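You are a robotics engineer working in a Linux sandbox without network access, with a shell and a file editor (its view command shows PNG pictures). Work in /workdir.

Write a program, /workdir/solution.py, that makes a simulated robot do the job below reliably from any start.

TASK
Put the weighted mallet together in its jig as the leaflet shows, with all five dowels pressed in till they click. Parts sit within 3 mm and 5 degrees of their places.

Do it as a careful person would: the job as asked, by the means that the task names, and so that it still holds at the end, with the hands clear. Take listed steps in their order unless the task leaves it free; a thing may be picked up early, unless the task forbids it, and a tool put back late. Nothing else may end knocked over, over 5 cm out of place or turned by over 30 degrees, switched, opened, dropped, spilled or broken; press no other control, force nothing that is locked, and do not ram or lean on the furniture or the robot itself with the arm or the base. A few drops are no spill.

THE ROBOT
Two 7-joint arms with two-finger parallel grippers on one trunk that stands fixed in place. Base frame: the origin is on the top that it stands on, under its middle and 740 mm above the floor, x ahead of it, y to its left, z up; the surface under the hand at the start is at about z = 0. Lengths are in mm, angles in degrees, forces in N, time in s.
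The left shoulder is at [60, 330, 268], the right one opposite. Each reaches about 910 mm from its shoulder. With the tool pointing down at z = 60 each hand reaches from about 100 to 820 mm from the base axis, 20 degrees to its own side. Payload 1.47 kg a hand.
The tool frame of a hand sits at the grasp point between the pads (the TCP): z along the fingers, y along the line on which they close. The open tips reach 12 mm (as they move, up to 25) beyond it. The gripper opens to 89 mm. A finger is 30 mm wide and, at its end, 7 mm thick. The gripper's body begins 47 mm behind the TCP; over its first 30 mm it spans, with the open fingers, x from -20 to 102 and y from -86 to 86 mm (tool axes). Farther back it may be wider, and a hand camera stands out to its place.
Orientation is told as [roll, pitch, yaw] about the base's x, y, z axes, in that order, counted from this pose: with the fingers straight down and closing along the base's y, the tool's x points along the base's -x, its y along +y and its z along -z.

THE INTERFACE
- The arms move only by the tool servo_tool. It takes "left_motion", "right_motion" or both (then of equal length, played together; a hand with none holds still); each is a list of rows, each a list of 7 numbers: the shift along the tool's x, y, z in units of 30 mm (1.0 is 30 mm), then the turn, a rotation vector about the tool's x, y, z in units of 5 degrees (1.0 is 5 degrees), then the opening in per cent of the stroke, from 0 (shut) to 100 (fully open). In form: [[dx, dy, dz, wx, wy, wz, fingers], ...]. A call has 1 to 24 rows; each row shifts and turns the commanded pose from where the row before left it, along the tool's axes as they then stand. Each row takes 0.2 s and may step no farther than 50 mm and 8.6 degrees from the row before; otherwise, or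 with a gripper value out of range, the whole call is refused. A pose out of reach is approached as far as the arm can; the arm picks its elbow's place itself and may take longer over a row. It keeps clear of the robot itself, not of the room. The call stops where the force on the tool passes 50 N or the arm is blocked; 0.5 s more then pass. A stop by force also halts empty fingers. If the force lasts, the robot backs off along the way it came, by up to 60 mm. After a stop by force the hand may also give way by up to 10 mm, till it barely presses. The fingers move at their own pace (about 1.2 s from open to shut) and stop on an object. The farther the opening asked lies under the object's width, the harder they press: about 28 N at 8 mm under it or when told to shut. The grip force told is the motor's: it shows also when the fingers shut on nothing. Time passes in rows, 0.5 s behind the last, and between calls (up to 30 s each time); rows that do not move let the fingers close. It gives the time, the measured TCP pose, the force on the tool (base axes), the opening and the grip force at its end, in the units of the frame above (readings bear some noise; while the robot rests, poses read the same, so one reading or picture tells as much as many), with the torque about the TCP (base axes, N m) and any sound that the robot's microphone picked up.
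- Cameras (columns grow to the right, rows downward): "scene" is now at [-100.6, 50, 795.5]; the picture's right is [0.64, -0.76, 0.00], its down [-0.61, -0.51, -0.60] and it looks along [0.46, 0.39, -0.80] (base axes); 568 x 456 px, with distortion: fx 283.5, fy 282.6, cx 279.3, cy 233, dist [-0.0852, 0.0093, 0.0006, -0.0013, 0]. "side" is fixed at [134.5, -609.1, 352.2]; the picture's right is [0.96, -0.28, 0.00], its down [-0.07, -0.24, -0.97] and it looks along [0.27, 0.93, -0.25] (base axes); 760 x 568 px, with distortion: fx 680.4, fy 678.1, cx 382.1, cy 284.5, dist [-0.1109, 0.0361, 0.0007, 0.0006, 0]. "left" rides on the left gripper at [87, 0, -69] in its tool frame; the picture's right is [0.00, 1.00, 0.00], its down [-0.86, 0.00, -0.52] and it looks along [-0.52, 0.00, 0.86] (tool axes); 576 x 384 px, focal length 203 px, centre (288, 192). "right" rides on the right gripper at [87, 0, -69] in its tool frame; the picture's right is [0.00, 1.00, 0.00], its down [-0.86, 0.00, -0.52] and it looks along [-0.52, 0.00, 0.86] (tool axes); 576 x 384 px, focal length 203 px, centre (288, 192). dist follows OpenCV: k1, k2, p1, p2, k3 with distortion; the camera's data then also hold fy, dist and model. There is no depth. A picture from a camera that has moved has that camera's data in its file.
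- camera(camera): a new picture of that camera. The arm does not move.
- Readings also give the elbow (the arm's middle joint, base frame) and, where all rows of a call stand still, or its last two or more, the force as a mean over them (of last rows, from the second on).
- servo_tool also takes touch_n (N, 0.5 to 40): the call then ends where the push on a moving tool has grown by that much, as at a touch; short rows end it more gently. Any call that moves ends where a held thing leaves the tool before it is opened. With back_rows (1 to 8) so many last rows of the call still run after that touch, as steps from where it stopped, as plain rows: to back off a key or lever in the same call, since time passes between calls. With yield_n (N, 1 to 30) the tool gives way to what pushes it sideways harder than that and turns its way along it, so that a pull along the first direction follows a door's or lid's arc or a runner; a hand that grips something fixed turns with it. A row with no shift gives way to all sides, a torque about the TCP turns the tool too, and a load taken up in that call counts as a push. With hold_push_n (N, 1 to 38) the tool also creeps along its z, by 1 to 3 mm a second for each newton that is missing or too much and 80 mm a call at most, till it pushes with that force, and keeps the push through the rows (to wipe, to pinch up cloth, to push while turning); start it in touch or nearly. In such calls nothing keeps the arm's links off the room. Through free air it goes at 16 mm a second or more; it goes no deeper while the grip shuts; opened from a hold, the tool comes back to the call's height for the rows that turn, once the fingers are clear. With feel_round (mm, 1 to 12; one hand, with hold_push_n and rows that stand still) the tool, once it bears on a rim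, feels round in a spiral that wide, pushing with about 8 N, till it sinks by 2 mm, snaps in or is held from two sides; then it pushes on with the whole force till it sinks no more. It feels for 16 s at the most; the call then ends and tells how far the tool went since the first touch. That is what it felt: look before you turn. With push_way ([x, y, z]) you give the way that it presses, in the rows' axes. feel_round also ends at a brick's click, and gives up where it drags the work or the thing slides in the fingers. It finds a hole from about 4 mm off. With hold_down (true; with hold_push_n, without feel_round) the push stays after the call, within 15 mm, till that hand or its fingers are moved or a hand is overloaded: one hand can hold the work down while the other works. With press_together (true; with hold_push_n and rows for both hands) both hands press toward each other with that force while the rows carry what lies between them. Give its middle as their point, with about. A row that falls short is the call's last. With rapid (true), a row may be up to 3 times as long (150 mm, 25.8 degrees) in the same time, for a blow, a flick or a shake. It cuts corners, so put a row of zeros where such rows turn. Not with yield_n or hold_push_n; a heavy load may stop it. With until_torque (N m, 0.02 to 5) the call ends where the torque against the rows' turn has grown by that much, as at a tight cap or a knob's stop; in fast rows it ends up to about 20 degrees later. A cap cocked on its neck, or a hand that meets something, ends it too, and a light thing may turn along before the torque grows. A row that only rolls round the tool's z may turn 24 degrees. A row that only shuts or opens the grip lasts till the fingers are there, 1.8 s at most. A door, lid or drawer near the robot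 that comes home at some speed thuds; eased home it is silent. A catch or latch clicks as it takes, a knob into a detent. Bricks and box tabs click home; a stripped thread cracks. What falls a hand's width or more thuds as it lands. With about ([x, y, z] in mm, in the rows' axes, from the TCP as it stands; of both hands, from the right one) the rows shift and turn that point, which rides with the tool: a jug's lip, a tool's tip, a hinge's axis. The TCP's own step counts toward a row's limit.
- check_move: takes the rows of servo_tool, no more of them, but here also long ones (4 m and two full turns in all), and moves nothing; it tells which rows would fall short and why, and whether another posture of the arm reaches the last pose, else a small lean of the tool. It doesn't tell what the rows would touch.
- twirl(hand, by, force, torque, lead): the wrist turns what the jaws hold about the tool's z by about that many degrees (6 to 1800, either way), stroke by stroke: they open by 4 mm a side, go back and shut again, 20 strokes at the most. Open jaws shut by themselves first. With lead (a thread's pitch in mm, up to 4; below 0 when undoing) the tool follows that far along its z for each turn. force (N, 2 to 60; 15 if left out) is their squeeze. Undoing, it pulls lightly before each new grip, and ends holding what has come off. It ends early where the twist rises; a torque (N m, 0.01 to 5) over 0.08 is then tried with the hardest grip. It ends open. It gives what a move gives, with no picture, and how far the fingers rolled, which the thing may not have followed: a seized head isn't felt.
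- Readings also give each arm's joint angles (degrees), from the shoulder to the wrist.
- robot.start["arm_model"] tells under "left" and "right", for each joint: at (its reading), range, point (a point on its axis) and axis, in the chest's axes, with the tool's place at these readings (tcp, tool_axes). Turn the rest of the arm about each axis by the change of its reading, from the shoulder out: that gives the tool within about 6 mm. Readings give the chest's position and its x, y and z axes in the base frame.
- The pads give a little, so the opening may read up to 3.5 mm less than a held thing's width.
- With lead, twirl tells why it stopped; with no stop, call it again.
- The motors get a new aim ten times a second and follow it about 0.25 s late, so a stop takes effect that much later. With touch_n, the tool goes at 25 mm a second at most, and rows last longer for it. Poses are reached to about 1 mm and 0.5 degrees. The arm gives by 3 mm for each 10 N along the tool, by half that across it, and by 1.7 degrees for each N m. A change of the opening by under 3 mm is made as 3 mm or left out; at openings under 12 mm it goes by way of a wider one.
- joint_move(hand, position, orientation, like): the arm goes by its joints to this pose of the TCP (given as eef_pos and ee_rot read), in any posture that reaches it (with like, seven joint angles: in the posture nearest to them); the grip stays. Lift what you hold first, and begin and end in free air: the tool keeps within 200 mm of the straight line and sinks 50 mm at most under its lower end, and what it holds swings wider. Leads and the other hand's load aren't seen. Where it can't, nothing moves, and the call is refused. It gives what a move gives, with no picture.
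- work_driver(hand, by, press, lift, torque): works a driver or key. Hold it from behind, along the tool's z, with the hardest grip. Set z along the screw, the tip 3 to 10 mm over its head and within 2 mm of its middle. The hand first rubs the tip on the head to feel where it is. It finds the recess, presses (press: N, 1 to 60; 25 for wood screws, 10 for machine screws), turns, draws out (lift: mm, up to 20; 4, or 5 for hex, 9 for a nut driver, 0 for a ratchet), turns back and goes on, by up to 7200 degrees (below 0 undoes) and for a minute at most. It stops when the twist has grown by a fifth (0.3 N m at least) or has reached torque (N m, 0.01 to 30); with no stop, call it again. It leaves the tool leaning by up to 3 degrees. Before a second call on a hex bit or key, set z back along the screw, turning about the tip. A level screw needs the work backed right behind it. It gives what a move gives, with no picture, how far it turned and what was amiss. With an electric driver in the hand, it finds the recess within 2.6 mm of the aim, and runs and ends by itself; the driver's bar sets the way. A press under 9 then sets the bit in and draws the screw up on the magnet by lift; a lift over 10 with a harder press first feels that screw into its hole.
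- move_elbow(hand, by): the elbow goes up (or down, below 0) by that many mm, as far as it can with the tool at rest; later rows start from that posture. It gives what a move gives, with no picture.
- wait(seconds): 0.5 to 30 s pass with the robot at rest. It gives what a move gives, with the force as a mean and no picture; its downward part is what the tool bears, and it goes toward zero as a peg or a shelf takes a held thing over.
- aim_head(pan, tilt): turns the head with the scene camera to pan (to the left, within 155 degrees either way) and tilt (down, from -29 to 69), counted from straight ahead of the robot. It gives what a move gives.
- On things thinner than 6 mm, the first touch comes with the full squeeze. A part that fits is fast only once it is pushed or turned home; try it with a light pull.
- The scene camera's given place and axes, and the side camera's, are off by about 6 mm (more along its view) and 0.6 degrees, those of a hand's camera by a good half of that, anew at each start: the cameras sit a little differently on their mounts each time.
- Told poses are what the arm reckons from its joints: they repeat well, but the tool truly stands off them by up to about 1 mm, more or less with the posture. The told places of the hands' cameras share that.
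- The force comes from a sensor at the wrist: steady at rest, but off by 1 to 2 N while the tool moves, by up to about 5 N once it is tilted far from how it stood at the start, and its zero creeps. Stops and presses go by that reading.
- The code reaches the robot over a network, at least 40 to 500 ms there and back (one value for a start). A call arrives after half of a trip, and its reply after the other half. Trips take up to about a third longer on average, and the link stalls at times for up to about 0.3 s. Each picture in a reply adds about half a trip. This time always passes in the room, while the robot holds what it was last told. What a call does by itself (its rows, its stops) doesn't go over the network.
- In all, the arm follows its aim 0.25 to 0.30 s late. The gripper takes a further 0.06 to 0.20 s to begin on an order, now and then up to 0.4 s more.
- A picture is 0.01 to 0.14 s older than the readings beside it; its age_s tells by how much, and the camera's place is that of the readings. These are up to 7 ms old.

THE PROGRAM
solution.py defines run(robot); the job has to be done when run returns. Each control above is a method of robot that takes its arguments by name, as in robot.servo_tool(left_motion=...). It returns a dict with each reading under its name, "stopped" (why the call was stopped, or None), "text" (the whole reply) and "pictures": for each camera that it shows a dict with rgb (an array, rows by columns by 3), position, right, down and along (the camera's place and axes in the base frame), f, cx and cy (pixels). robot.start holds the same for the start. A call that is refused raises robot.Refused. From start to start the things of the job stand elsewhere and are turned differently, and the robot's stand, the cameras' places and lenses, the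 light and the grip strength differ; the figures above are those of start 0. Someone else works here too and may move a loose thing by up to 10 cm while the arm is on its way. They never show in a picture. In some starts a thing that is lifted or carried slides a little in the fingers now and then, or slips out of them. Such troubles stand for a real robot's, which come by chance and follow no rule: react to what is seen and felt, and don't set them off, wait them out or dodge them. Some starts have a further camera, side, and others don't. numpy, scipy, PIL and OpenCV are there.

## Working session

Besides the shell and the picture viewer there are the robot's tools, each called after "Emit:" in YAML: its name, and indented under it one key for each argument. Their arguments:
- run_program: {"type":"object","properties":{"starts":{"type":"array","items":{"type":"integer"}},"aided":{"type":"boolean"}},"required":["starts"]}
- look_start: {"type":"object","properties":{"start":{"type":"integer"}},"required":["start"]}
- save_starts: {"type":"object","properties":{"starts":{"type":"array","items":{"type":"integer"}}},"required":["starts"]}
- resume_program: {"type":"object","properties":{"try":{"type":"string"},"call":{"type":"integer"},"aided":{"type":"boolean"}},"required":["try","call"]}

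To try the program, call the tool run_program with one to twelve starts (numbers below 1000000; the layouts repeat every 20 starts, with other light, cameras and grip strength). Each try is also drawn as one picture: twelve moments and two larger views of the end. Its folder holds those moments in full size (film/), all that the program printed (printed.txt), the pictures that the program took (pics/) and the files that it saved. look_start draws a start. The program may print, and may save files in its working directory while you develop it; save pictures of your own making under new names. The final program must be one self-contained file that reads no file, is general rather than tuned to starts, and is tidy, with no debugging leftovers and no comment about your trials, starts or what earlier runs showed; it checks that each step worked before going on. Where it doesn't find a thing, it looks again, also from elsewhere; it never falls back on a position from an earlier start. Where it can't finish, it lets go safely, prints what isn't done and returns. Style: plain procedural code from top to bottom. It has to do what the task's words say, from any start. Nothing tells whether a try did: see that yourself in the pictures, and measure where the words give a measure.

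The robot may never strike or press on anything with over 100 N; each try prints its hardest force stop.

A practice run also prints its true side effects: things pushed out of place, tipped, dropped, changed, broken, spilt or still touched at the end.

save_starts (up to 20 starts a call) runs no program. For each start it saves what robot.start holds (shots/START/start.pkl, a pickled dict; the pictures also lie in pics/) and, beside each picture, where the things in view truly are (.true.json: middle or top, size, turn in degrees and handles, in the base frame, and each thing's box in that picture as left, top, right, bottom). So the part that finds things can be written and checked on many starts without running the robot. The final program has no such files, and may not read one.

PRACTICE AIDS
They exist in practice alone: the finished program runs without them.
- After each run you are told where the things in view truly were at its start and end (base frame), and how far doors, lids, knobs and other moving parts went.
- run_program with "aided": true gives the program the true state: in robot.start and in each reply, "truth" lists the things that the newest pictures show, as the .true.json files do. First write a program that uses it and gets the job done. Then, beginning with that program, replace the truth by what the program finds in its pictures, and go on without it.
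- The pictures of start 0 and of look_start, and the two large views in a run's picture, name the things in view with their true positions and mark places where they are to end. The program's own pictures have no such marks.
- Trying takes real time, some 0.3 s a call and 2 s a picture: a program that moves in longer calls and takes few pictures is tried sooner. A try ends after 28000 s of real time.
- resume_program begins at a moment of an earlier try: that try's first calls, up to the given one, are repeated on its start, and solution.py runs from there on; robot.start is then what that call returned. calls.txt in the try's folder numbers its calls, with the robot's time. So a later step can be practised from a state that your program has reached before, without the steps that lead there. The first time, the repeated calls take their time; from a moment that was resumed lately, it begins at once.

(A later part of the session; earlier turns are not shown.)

```bash
cd /workdir; cat src/p4.py
```

```text
# ---------------------------------------------------------------- Choosing a hold and a place

def site_at(frame, spins, entry=0.0, release=0.0, resting=shift(), final=False):
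    """A place for a part: its seat, the turns it may take, and how high above that it meets the work and is let go."""
    return dict(frame=frame, spins=spins, entry=entry, release=release, resting=resting, final=final)


def pose_at(site, height):
    return site['frame'] @ shift(z=height) @ site['resting']


def site_of(step):
    """The step's place: in the jig for the first cheek, and on that cheek as it lies for all else."""
    kind, x, y, seat, entry, release = step
    frame, cheek = jig_pose(), all_of('marked cheek')[0]
    if kind != 'marked cheek':
        skew = (heading_of(cheek['pose'][:3, 0]) - heading_of(frame[:3, 0]) + 90) % 180 - 90
        frame = shift(*cheek['pose'][:2, 3] - frame[:2, 3]) @ frame @ turn(z=0 if kind == 'handle' else skew)
    spins = range(0, 360, KINDS[kind].get('period', 15))
    return site_at(frame @ shift(x, y, seat), spins, entry - seat, release - seat, final=True)


def spare_sites(part, stance, goal=None):
    """Free places to set a part down: in the rack, on the jig's plate, where other parts have lain.

    With a goal, only those from which the left hand can take the part on to it.
    """
    kind, spins = part['kind'], range(0, 360, 45)
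    if kind == 'dowel' and tilt_of(stance) < 1:
        sites = [site_at(all_of('rack')[0]['pose'] @ shift(x, y, 4), range(0, 360, 15), 16, 6) for x, y in RACK_HOLES]
    else:
        frames = [jig_pose() @ shift(-110, y, 16) for y in (0, -54, 54)] + [shift(*spot) for spot in robot_state['spots']]
        sites = [site_at(frame, spins, resting=resting_pose(kind, stance)) for frame in frames]
    solids = solids_of(others_than())
    sites = [site for site in sites if clearances(carried(site['frame'], [(0, 0, 22)]), solids).min() > 5]
    for site in sites if goal else []:
        period = KINDS[kind].get('period', 1)
        onward = {spin: plan_move('left', dict(kind=kind, pose=site['frame'] @ turn(z=spin) @ site['resting']), [goal], (0,))
                  for spin in {spin % period for spin in site['spins']}}
        site['spins'] = [spin for spin in site['spins'] if onward[spin % period]]
    return sites


def closings_on(part):
    """The lines along which the fingers may close on a part as it lies: direction, width and a point."""
    spec, pose = KINDS[part['kind']], part['pose']
    if not is_round(part):
        return [(pose[:3, axis], width, carried(pose, (x, 0, spec['middle'][2]))) for axis, width, x in spec['grips']]
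    axis, middle = pose[:3, 2], middle_of(part)
    if abs(axis[2]) > 0.9:
        return [(unit(np.cross(axis, turn(z=a)[:3, 0])), 2 * spec['radius'], middle) for a in range(0, 180, 15)]
    return [(unit(np.cross(axis, (0, 0, 1))), 2 * spec['radius'], middle), (axis, spec['boxes'][0][5], middle)]


def holds_on(part, tilts):
    """Ways to hold a part as it lies: a cost, the tool's pose and the width between the pads."""
    axis, holds = part['pose'][:3, 2], []
    for (closing, width, point), sign in itertools.product(closings_on(part), (1, -1)):
        if abs(closing[2]) > 0.6:
            continue
        frame = shift(*point)
        ahead = unit(np.cross(sign * closing, (0, 0, -1)))
        frame[:3, :3] = np.c_[ahead, sign * closing, np.cross(ahead, sign * closing)]
        if abs(axis @ closing) < 0.5:
            frame = frame @ turn(y=(heading_of((axis @ frame[:3, 2], axis @ ahead)) + 45) % 90 - 45)
        corners = carried(inverse(frame) @ part['pose'], KINDS[part['kind']]['corners'])
        top, height, extent = corners[:, 2].min(), np.ptp(corners[:, 2]), np.clip(np.ptp(corners[:, 0]) / 2, 16, 65)
        least = height / 2 + 2 if is_round(part) and abs(axis[2]) <= 0.9 and height < 25 else 7
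        depths = sorted({min(depth, height - 1.3) for depth in (21 if height > 40 else 15, 12, 9.5, 7)}, reverse=True)
        for tilt, share, (rank, depth) in itertools.product(tilts, (0, 0.33, -0.33, 0.66, -0.66), enumerate(depths)):
            if depth >= least:
                corner = 15 * math.sin(math.radians(tilt))
                tool = (frame @ shift(share * extent + corner, 0, top + depth - abs(corner))
                        @ turn(y=tilt) @ shift(z=-fingertip(width)))
                cost = 6 * abs(share) + 1.2 * rank + abs(abs(tilt) - abs(tilts[0])) / 4 + abs(heading_of(tool[:3, 0])) / 150
                holds.append((cost, tool, width))
    return holds


def grip_of(part, tool):
    """The part's pose in this tool frame, counted with its top toward the hand."""
    grip, middle = inverse(tool) @ part['pose'], KINDS[part['kind']]['middle']
    return grip @ shift(*middle) @ turn(x=180) @ shift(*-middle) if grip[2, 2] > 0.01 else grip


def hand_fits(tool, gaps, solids, grow=0.0):
    points = carried(tool, np.vstack([hand_points(gap, grow) for gap in gaps]))
    return clearances(points, solids).min() > 0.8


def hover_over(tool):
    return raised(shift(z=65) @ tool, hand_points(STROKE), CARRY_HEIGHT + 3)


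def reaches(hand, tool, solids, barred):
    """Whether the arm reaches this pose and the one above it; barred keeps the like of what it does not."""
    key = (*np.round(tool[:3, 3] / 50), *np.round(tool[:3, :2].ravel() * 8))
    hover = hover_over(tool)
    if key not in barred and hand_fits(hover, [STROKE], solids, 8) and posture_for(hand, [tool, hover], solids) is not None:
        return True
    barred.add(key)
    return False


def setting_for(hand, part, grip, width, sites, solids, barred):
    """The first of these sites, turned as is best, at which the hand can let go of a part so held; or None."""
    for site in sites:
        near, ways = solids_near(solids, site['frame'][:3, 3], 300), []
        for spin in site['spins']:
            turned = dict(site, frame=site['frame'] @ turn(z=spin))
            tool = pose_at(turned, site['release']) @ inverse(grip)
            if angle_between(tool[:3, 2], (0, 0, -1)) < (14 if site['final'] else 62):
                ways.append((abs(heading_of(tool[:3, 0]) - 5), tool, turned))
        for _, tool, turned in sorted(ways, key=lambda way: way[0]):
            body = carried(pose_at(turned, site['entry'] + 3), KINDS[part['kind']]['skin'])
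            if (hand_fits(tool, [width, width + 12], near, 1.5) and clearances(body, near).min() > 1
                    and reaches(hand, tool, solids, barred)):
                return turned
    return None


def plan_move(hand, part, sites, tilts):
    """The best way for this hand to take the part to one of the sites; or None."""
    solids, own = obstacles_for(hand, part), solids_of([part])
    near, settings, barred = solids_near(solids, middle_of(part), 300), {}, set()
    holds = [hold for hold in holds_on(part, tilts) if not any(
        np.linalg.norm(hold[1][:3, 3] - old[:3, 3]) < 6 and np.linalg.norm(turn_between(hold[1], old)) < 10
        for old in part.get('failed', []))]
    options = [(hold[0] + extra, number, spare, grow) for number, hold in enumerate(holds)
               for extra, spare, grow in ((0, 20, 4), (1, 12, 3), (3, 8, 1.5), (6, 5, 0))]
    ruled_out = set()
    for _, number, spare, grow in sorted(options):
        _, tool, width = holds[number]
        if number in ruled_out:
            continue
        ruled_out.add(number)
        grip = grip_of(part, tool)
        key = tuple(np.round(grip[:3, 2 if is_round(part) else 0:] * 5).ravel())
        if settings.get(key, True) is None or not hand_fits(tool, [width + 5], near):
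            continue
        if not hand_fits(tool, [width + spare, width], near, grow) or not hand_fits(tool, [width + spare], own):
            ruled_out.remove(number)
        elif reaches(hand, tool, solids, barred):
            settings[key] = setting_for(hand, part, grip, width, sites, solids, barred)
            if settings[key]:
                return dict(hand=hand, tool=tool, width=width, spare=spare, site=settings[key])
    return None


def next_move(part, site):
    """Straight to its place if that can be done; else to where the part can be taken better."""
    upright = abs(part['pose'][2, 2]) > 0.8
    plan = plan_move('left', part, [site], (0, 10, -10)) if upright else None
    for hand in SHOULDERS:
        if not plan:
            park('left' if hand == 'right' else 'right')
            tilts = (0, 12, -12, 25, -25, 40, -40) if upright else (45, -45, 35, -35, 55, -55)
            plan = plan_move(hand, part, spare_sites(part, shift(), site), tilts)
        if not plan and not upright:
            stance = turn(x=90) if abs(part['pose'][2, 1]) > 0.7 and not is_round(part) else turn(y=90)
            plan = plan_move(hand, part, spare_sites(part, stance), (0, 15, -15, 30, -30))
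    if not plan:
        part.update(lost=True, failed=[])
        raise Trouble(f"there is no way to take hold of the {part['kind']}")
    return plan


# ---------------------------------------------------------------- Handling

def line_up_over(part, site):
    """Brings a hand over the part and measures it from there; gives the plan and that view."""
    view = None
    for _ in range(5):
        plan = next_move(part, site)
        hand, hover = plan['hand'], hover_over(plan['tool'])
        if (view and view['hand'] == hand and np.linalg.norm(hover[:3, 3] - view['tool'][:3, 3]) < 12
                and np.linalg.norm(turn_between(hover, view['tool'])) < 12):
            return plan, view
        if hand not in robot_state['calibrated']:
            calibrate(hand)
        travel(hand, hover, posture_for(hand, [plan['tool'], hover], obstacles_for(hand, part)))
        view = register(look(hand), middle_of(part))
        if not confirm(part, view):
            raise Trouble(f"the {part['kind']} is not where it was")
        for other in others_than(part):
            if other['kind'] in LOOSE_PARTS and not other.get('fixed') and solid_distances(
                    np.array([middle_of(part)]), solids_of([other])).min() < 90:
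                fit([flat(other, 2, 2)], [view], (4, 2.5, 1.5))
    raise Trouble(f"the {part['kind']} does not keep its place")


def pick_up(part, plan, view):
    hand, width = plan['hand'], plan['width']
    told = robot_state['aim'][hand] @ inverse(view['tool'])
    target = told @ plan['tool']
    set_gap(hand, width + plan['spare'])
    glide(hand, shift(z=45) @ target)
    if glide(hand, target, 4, touch=5) and tool_of(hand)[2, 3] > target[2, 3] + 2:
        part.setdefault('failed', []).append(plan['tool'])
        raise Trouble(f"the fingers met something on their way down to the {part['kind']}")
    set_gap(hand, width - 8.5 if width > 21 else 0)
    if abs(gap_of(hand) - width) > 3:
        set_gap(hand, max(gap_of(hand) + 6, width + plan['spare']))
        part.setdefault('failed', []).append(plan['tool'])
        raise Trouble(f"the fingers did not close on the {part['kind']}")
    grip = grip_of(part, inverse(told) @ robot_state['aim'][hand])
    robot_state['load'][hand] = dict(thing=part, grip=grip, width=width)
    part.update(failed=[], fixed=False)
    rise(hand)


def measure_grip(view):
    """Measures how the held part sits in the fingers, where it may have slid or swung."""
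    load, tool, finds = load_of(view['hand']), view['tool'], []
    part, pads = load['thing'], shift(z=fingertip(load['width']) - 6)
    for slide, swing in itertools.product((0, 4, 8, 13, -4), (0, 6, -6, 14, -14)):
        part['pose'] = tool @ shift(z=slide) @ pads @ turn(y=swing) @ inverse(pads) @ load['grip']
        fit([(part, tool[:3, :3], (0.8, 0.4, 2.5, 0.3, 1.0, 0 if is_round(part) else 0.4))], [view], (4, 2.5, 1.5, 1.5))
        finds.append((support(part, [view])[0] - 0.03 * (slide != 0) - 0.05 * (swing != 0), part['pose']))
    score, part['pose'] = max(finds, key=lambda find: find[0])
    load['grip'] = inverse(tool) @ part['pose']
    return score


def height_over(part, site):
    """How high the part is above its seat."""
    middle = KINDS[part['kind']]['middle']
    return (carried(part['pose'], middle) - carried(pose_at(site, 0), middle))[2]


def aim_at(hand, site):
    """Brings the held part just above its place, by what the camera shows of both."""
    for _ in range(4):
        view = register(look(hand), site['frame'][:3, 3])
        measure_grip(view)
        error = inverse(view['tool']) @ pose_at(site, site['entry'] + 7) @ inverse(load_of(hand)['grip'])
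        if glide(hand, robot_state['aim'][hand] @ error, 5, touch=6):
            raise Trouble('the part met something on the way to its place')
        if np.linalg.norm(error[:2, 3]) < 0.6 and abs(error[2, 3]) < 3:
            break


def lower_into(hand, site):
    """Lowers the held part to where it is let go, feeling for the way in if it meets a rim; says whether it is in."""
    part = load_of(hand)['thing']
    for feel in (True, False):
        depth = height_over(part, site) - site['release'] + (3 if site['release'] == 0 else 0)
        glide(hand, shift(z=-depth) @ robot_state['aim'][hand], 2, touch=4)
        height = height_over(part, site)
        if height < max(site['release'] + 2, site['entry'] - 6) + (2 if site['entry'] == 0 else 0):
            return True
        if not feel or height > site['entry'] + 4 or site['entry'] == 0:
            return False
        still = [[0, 0, 0, 0, 0, 0, robot_state['opening'][hand]]] * 3
        call('servo_tool', **{f'{hand}_motion': still}, hold_push_n=9, feel_round=3,
             push_way=(-tool_of(hand)[2, :3]).tolist())
        robot_state['aim'][hand] = tool_of(hand)
        if height_over(part, site) < site['release'] + 1:
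            return True
    return False


def let_go(hand):
    load = robot_state['load'].pop(hand)
    set_gap(hand, load['width'] + 12)
    glide(hand, shift(z=30) @ robot_state['aim'][hand], 6)
    rise(hand)


def put_down(hand, site):
    part, grip = load_of(hand)['thing'], load_of(hand)['grip']
    low = pose_at(site, site['release']) @ inverse(grip)
    hover = raised(pose_at(site, site['entry'] + 16) @ inverse(grip), outline_of(hand))
    travel(hand, hover, posture_for(hand, [low, hover], surroundings(hand)))
    for _ in range(3):
        aim_at(hand, site)
        at_rest = reading(hand, 'contact_force')
        if lower_into(hand, site):
            if site['final'] and part['kind'] == 'dowel':
                push_down(hand, tool_of(hand)[2, 3] - height_over(part, site), 11, at_rest)
            let_go(hand)
            part['pose'] = pose_at(site, 0)
            return
        glide(hand, shift(z=max(5.0, site['entry'] + 10 - height_over(part, site))) @ robot_state['aim'][hand], 5)
    raise Trouble(f"the {part['kind']} does not go into its place")


def press(part, force):
    """Presses on a part with the shut fingertips; gives the height of its top."""
    kind = part['kind']
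    top = carried(part['pose'], (-22 if kind == 'handle' else 0, 0, KINDS[kind]['boxes'][0][5]))
    target = shift(*top) @ pointing_down(0 if kind == 'dowel' else 90) @ shift(z=-fingertip(0))
    above = raised(target, hand_points(0), max(CARRY_HEIGHT, top[2] + 12))
    if np.linalg.norm(turn_between(above, robot_state['aim']['left'])) > 30:
        travel('left', above)
    set_gap('left', 0)
    glide('left', above)
    at_rest = reading('left', 'contact_force')
    lowest = target[2, 3] - 45
    glide('left', shift(z=-45) @ target, 2, touch=3)
    push_down('left', lowest, force, at_rest)
    height = tool_of('left')[2, 3] - fingertip(0)
    glide('left', shift(z=10) @ robot_state['aim']['left'], 5)
    rise('left')
    return height


def inspect(part, site):
    """Looks at a part that was put in its place; gives how high it sits above its seat, or None if it is not there."""
    set_gap('left', STROKE)
    glide('left', raised(robot_state['aim']['left'], hand_points(STROKE), site['frame'][2, 3] + 85))
    part['lost'] = True
    view, finds = register(look('left'), site['frame'][:3, 3]), []
    for height in np.arange(0, site['entry'] + 4, 4):
        part['pose'] = pose_at(site, height)
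        fit([(part, np.eye(3), (0.6, 0.6, 1.5, 0.4, 0.4, 0 if is_round(part) else 0.6))], [view], (3, 2, 1.5, 1.5))
        finds.append((score_of(part, [view]) - 0.02 * (height > 0), part['pose']))
    score, part['pose'] = max(finds, key=lambda find: find[0])
    part['lost'] = False
    return height_over(part, site) if score > SURE else None


def make_fast(part, site, clicks):
    """Sees to it that the part sits all the way down, and that a dowel has clicked."""
    for force in (28, 36, 42) if part['kind'] == 'dowel' else (0, 10, 18):
        force = min(force, 12) if part['kind'] == 'dowel' and robot_state['clicks'] > clicks and force < 30 else force
        if force:
            press(part, force)
        height = inspect(part, site)
        if height is not None and height < 1.8 and (part['kind'] != 'dowel' or robot_state['clicks'] > clicks):
            part['pose'] = shift(z=-height) @ part['pose']
            part['fixed'] = True
            return
    part['lost'] = height is None
    raise Trouble(f"the {part['kind']} does not sit in its place")


def free_hands():
    """Sets down whatever is held, and opens the hands up in the free air."""
    for hand in SHOULDERS:
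        rise(hand)
        load = load_of(hand)
        if load:
            part, grip = load['thing'], load['grip']
            stance = shift() if part['pose'][2, 2] > 0.7 else turn(y=90)
            site = setting_for(hand, part, grip, load['width'], spare_sites(part, stance), surroundings(hand), set())
            if site is None or load.get('awkward'):
                glide(hand, shift(z=-foot_of(part) - 3) @ robot_state['aim'][hand], 3, touch=4)
                let_go(hand)
                part['lost'] = True
            else:
                load['awkward'] = True
                put_down(hand, site)
        if gap_of(hand) < STROKE - 3:
            set_gap(hand, STROKE)


def do_step(step):
    """Takes a part of the step's kind to its place, and tries again whenever something goes wrong."""
    loose = [thing for thing in all_of(step[0]) if not thing.get('fixed')]
    part = min(loose, key=lambda thing: (bool(thing.get('lost')), middle_of(thing)[0]))
    for _ in range(12):
        try:
            free_hands()
            park('right')
            if part.get('lost'):
                seek(part)
            plan, view = line_up_over(part, site_of(step))
            pick_up(part, plan, view)
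            clicks = robot_state['clicks']
            put_down(plan['hand'], plan['site'])
            if plan['site']['final']:
                make_fast(part, plan['site'], clicks)
                return
        except Trouble as trouble:
            print(f'Trying again, as {trouble}.')
    raise Trouble(f'the {step[0]} could not be put in its place')


def begin(robot):
    robot_state.update({'robot': robot, 'reading': robot.start, 'clicks': 0, 'spots': [], 'calibrated': set()})
    robot_state.update({name: {} for name in ('model', 'aim', 'opening', 'load', 'mount', 'grey', 'hand points')})
    things[:] = [dict(kind='trunk', pose=shift())]
    for hand, shoulder in SHOULDERS.items():
        model = {name: np.array(robot.start['arm_model'][hand][name], float)
                 for name in ('at', 'range', 'point', 'axis', 'tcp', 'tool_axes')}
        robot_state['model'][hand] = dict(model, axis=unit(model['axis']))
        robot_state['aim'][hand] = tool_of(hand)
        robot_state['opening'][hand] = 100.0
        robot_state['mount'][hand] = NOMINAL_MOUNT
        things.append(dict(kind='column', pose=shift(*shoulder[:2])))
    prepare_models()


def run(robot):
    begin(robot)
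    to_do = list(STEPS)
    try:
        survey()
        while to_do:
            do_step(to_do[0])
            to_do.pop(0)
        print('The mallet is put together.')
    except Trouble as trouble:
        print(f'Giving up, as {trouble}. Not in place:', ', '.join(step[0] for step in to_do))
    for _ in range(3):
        try:
            free_hands()
            rise('left', 200)
            return
        except Trouble as trouble:
            print(f'The hands are not clear yet, as {trouble}.')
```

```bash
cd /workdir; cat src/tail.py; cat mk.sh pr.sh dev.py ed.py sh.py; ls runs; ls runs/007_start0 | head -20; ls shots/0 shots/0/pics
```

```text
# ======== dev only
import pickle, copy, time as _time
DEV = dict(n=0, t0=_time.time())
TRUE_NAMES = {'marked cheek': ('marked cheek', -90), 'red cheek': ('red cheek', -90), 'handle': ('mallet handle', 90), 'block': ('core block', 90), 'weight': ('brass weight', 0), 'dowel': ('dowel', 0)}
def r1(v, n=1): return np.round(np.asarray(v, float), n).tolist()
def desc(t):
    m = middle_of(t); s = f"{t['kind']} {r1(m)} yaw {heading_of(t['pose'][:3, 0]):.1f} tilt {tilt_of(t['pose']):.1f}"
    tr = DEV.get('truth')
    if tr and t['kind'] in TRUE_NAMES:
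        name, d = TRUE_NAMES[t['kind']]
        c = [i for i in tr if i['name'] == name]
        if c:
            i = min(c, key=lambda i: np.linalg.norm(m - i['centre']))
            s += f" | err {r1(m - i['centre'])}" + ('' if is_round(t) else f" dyaw {(heading_of(t['pose'][:3, 0]) - i['yaw'] - d + 90) % 180 - 90:.1f}") + f" ttilt {i['tilt']}"
    return s
def now(): return f"[{robot_state['reading'].get('time_s', 0):.0f}s]"
def wrap(name, after=None, before=None):
    f = globals()[name]
    def g(*a, **k):
        if before: before(*a, **k)
        r = f(*a, **k)
        if after: after(r, *a, **k)
        return r
    globals()[name] = g
def dev_look(hand):
    call('wait', seconds=0.5)
    r = robot_state['robot'].camera(camera=hand)
    DEV['truth'] = r.get('truth'); DEV['n'] += 1
    pic = r['pictures'][hand]
    import inspect as _i
    tag = [f.function for f in _i.stack()[1:6] if f.function not in ('g', '<listcomp>')][:3]
    load = load_of(hand)
    pickle.dump(dict(pic=pic, hand=hand, reading={k: v for k, v in robot_state['reading'].items() if k not in ('pictures', 'text', 'truth')}, things=copy.deepcopy(things), held=None if not load else ([i for i, t in enumerate(things) if t is load['thing']][0], load['grip'], load['width']), mount=robot_state['mount'], grey=robot_state['grey'], truth=DEV['truth'], tag=tag), open(f"v{DEV['n']:03d}.pkl", 'wb'))
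    print(f"    look {DEV['n']} {tag[0]} {now()}")
    return view_from(hand, pic)
look = dev_look
def after_call(r, control, **k):
    h = k.get('hand') or ('right' if 'right_motion' in k else 'left'); R = robot_state['reading']
    if control == 'joint_move':
        dj = np.abs(joints_of(h) - k['like']).max()
        if dj > 6 or r or abs(k['like'][4]) > 60: print(f"    jm {h} {r1(k['position'], 0)} like {r1(k['like'], 0)} got {r1(joints_of(h), 0)} {r}")
    elif control == 'servo_tool' and (r or R.get('heard') or DEV.get('loud')):
        print(f"    servo {r1(reading(h, 'eef_pos'))} aim {r1(robot_state['aim'][h][:3, 3])} F {r1(reading(h, 'contact_force'))} gap {gap_of(h)} {R.get('heard', '')} {'FEEL ' if 'feel_round' in k else ''}{(r or '').split(';')[0][:70]}")
wrap('call', after_call)
_call = call
def call(control, **k):
    try: return _call(control, **k)
    except Refusal as e:
        print('    REFUSED', e, r1(joints_of(k.get('hand', 'left')), 0), '->', r1(k.get('like', 0), 0), r1(k.get('position', 0), 0)); raise
def after_survey(r):
    print('survey', now(), 'mount', r1((inverse(NOMINAL_MOUNT) @ robot_state['mount']['left'])[:3, 3]), r1(turn_between(NOMINAL_MOUNT, robot_state['mount']['left']), 2))
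    for t in things[3:]:
        if t['kind'] != 'dowel': print('  ', desc(t) if 'hue' in KINDS[t['kind']] and not t.get('fixed') else (t['kind'], r1(t['pose'][:3, 3]), round(heading_of(t['pose'][:3, 0]), 2)), 'LOST' if t.get('lost') else '')
wrap('survey', after_survey)
_best_of = best_of
def best_of(finds):
    DEV['scores'] = r1(sorted([f[0] for f in finds], reverse=True)[:3], 2)
    if not robot_state['calibrated'] or len(all_of('weight')) < 2: print('   scores', DEV['scores'])
    return _best_of(finds)
wrap('do_step', before=lambda step: print('STEP', step[:3], now(), f"real {_time.time() - DEV['t0']:.0f}"))
wrap('confirm', lambda r, part, view: print('  confirm', r, DEV['scores'], desc(part)))
def before_pick(part, plan, view):
    g = inverse(part['pose']) @ plan['tool']
    print(f"  pick {plan['hand']} {'final' if plan['site']['final'] else 'spare ' + str(r1(plan['site']['frame'][:3, 3], 0))} head {heading_of(plan['tool'][:3, 0]):.0f} tilt {angle_between(plan['tool'][:3, 2], (0, 0, -1)):.0f} w {plan['width']}+{plan['spare']} tcp {r1(g[:3, 3])}")
wrap('pick_up', before=before_pick)
def before_grip(view): DEV['g'] = load_of(view['hand'])['grip']
def after_grip(r, view):
    l = load_of(view['hand']); m = KINDS[l['thing']['kind']]['middle']
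    print(f"  grip {r:.2f} d {r1(carried(l['grip'], m) - carried(DEV['g'], m))} rot {r1(DEV['g'][:3, :3] @ turn_between(DEV['g'], l['grip']))} reg {r1(view['tool'][:3, 3] - tool_of(view['hand'])[:3, 3])}", desc(l['thing']))
wrap('measure_grip', after_grip, before_grip)
wrap('lower_into', lambda r, hand, site: print(f"  lowered {r} height {height_over(load_of(hand)['thing'], site):.1f} (release {site['release']}, entry {site['entry']})"))
def before_push(*a): DEV['loud'] = DEV.get('push loud')
def after_push(r, hand, lowest, force, rest): DEV['loud'] = False; print(f"  pushed to {force} N: tcp z {tool_of(hand)[2, 3]:.1f} clicks {robot_state['clicks']}")
wrap('push_down', after_push, before_push)
wrap('press', lambda r, part, force: print(f'  pressed {force}: top {r:.1f}'))
_score_of = score_of
def score_of(thing, views):
    s = _score_of(thing, views); DEV.setdefault('all', []).append(s); return s
def before_inspect(*a): DEV['all'] = []
wrap('inspect', lambda r, part, site: print('  inspect', r if r is None else round(r, 1), r1(DEV['all'], 2), 'off', r1(middle_of(part) - carried(pose_at(site, 0), KINDS[part['kind']]['middle'])), desc(part)), before_inspect)
wrap('settled', lambda r, kind, pose, views: print(f'  settled {r[0]:.2f} ({len(views)} views)', desc(dict(kind=kind, pose=r[1]))))
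wrap('seek', lambda r, part: print('  seek found', desc(part)), lambda part: print('  seek', desc(part)))
_run = run
def run(robot):
    try:
        _run(robot)
    finally:
        print('END', now(), f"real {_time.time() - DEV['t0']:.0f}", 'looks', DEV['n'])
#!/bin/sh
# mk.sh [extra files]: dev build;  mk.sh final: clean build
cd /workdir
if [ "$1" = final ]; then cat src/p1.py src/p2.py src/p3.py src/p4.py > solution.py; else cat src/p1.py src/p2.py src/p3.py src/p4.py src/tail.py "$@" > solution.py; fi
python -m py_compile solution.py && wc -l solution.py
#!/bin/sh
# compact log
grep -v -E '^    (look|jm)|^   scores' runs/$1/printed.txt | cut -c1-${2:-200}
"""offline harness: exec the sources"""
import pickle, json, time, sys
src=''.join(open(f'/workdir/src/{p}.py').read() for p in ('p1','p2','p3','p4') if __import__('os').path.exists(f'/workdir/src/{p}.py'))
exec(compile(src,'sol','exec'))
from tools import load, sheet, gam
from lay import L
class Mock:
    class Refused(Exception): pass
    def __init__(s,start): s.start=start
def true_jig(s):
    d=[i[1] for i in L[s%20] if i[0]=='dowel']
    kx=380 if min(abs(np.array([p[0] for p in d])[:,None]-np.array([308,344,380,416,452])).min(1))<2 else 330
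    p=d[0];i=round((p[0]-kx+72)/36);ky=p[1]-(22 if i%2==0 else -22)
    return np.array([kx+85,ky+160.])
def draw(view,rgb,ths,scale=2,g=0.7):
    im=cv2.resize(gam(np.asarray(rgb),g),None,fx=scale,fy=scale,interpolation=cv2.INTER_CUBIC)
    for t in ths:
        if 'edges' in KINDS[t['kind']]:
            pts,_=edges_facing(t['kind'],t['pose'],camera_of(view)[:3,3])
            if not len(pts): continue
            pts=pts[in_sight(view,pts,blockers_of(t))]
        elif t['kind'] in('leaflet','wall'):
            b=KINDS[t['kind']]['boxes'][0]
            pts=carried(t['pose'],[(0,y,0) for y in range(-210,211,10)]+[(0,y,z) for y in (-210,210) for z in range(0,330,10)] if t['kind']=='leaflet' else [(x,0,0) for x in range(-400,400,10)])
        else: continue
        px,d=project(view,pts)
        for p in px[d>30]: cv2.circle(im,tuple(int(v) for v in np.clip(np.round(((p+0.5)*scale-0.5)*16),-1e6,1e6)),16,(0,0,255) if t['kind']!='dowel' else (255,0,255),-1,cv2.LINE_AA,4)
    return im
def restore(path):
    """put the state of a saved look back; gives view, record"""
    d=load(path)
    if 'model' not in robot_state: begin(Mock(load('/workdir/shots/0/start.pkl')))
    robot_state['reading']=d['reading']; things[:]=d['things']; robot_state['mount']=dict(d['mount']); robot_state['grey']=d['grey']
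    robot_state['load']={}
    if d['held']: robot_state['load'][d['hand']]=dict(thing=things[d['held'][0]],grip=d['held'][1],width=d['held'][2])
    return view_from(d['hand'],d['pic']),d
def show(paths,out='v/a.png',cols=2,crop=None,scale=2,marks=True):
    ims=[]
    for p in paths:
        v,d=restore(p); im=draw(v,d['pic']['rgb'],others_than() if marks else [],scale)
        if crop: im=im[crop[2]*scale:crop[3]*scale,crop[0]*scale:crop[1]*scale]
        im=np.ascontiguousarray(im); cv2.putText(im,p[-8:-4],(5,18),0,0.6,(255,255,0),2); ims.append(im)
    sheet(ims,cols,out)
def sub(path,*pairs):
    p=open('/workdir/src/'+path).read()
    for a,b in pairs:
        assert p.count(a)==1,(p.count(a),a)
        p=p.replace(a,b)
    open('/workdir/src/'+path,'w').write(p)
def redef(path,name,text):
    import re
    p=open('/workdir/src/'+path).read()
    m=re.search(r'^def '+name+r'\(.*?(?=^\S|\Z)',p,re.S|re.M); assert m,name
    m=re.compile(r'^def '+name+r'\(.*?\n(?=^\S|\Z)',re.S|re.M).search(p)
    p=p[:m.start()]+(text.strip('\n')+'\n\n\n' if text.strip() else '')+p[m.end():]
    open('/workdir/src/'+path,'w').write(p.rstrip('\n')+'\n')
exec(open('/workdir/dev.py').read())
# sh.py run n,n,n [cols] [crop x0,x1,y0,y1] [scale] [marks]
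import glob
a=sys.argv; run=glob.glob(f'runs/{int(a[1]):03d}_*')[0]
show([f'{run}/v{int(n):03d}.pkl' for n in a[2].split(',')],'v/a.png',int(a[3]) if len(a)>3 else 2,tuple(map(int,a[4].split(','))) if len(a)>4 and a[4]!='-' else None,int(a[5]) if len(a)>5 else 1,len(a)<7)
002_start1
003_start0
004_start0
005_start20
006_start1
007_start0
007_start1
calls.txt
film
film.png
pics
printed.txt
solution.py
v001.pkl
v002.pkl
v003.pkl
v004.pkl
v005.pkl
v006.pkl
v007.pkl
v008.pkl
v009.pkl
v010.pkl
v011.pkl
v012.pkl
v013.pkl
v014.pkl
shots/0:
pics
start.pkl

shots/0/pics:
000_left.json
000_left.png
000_left.true.json
000_right.json
000_right.png
000_right.true.json
000_scene.json
000_scene.png
000_scene.true.json
000_side.json
000_side.png
000_side.true.json
```

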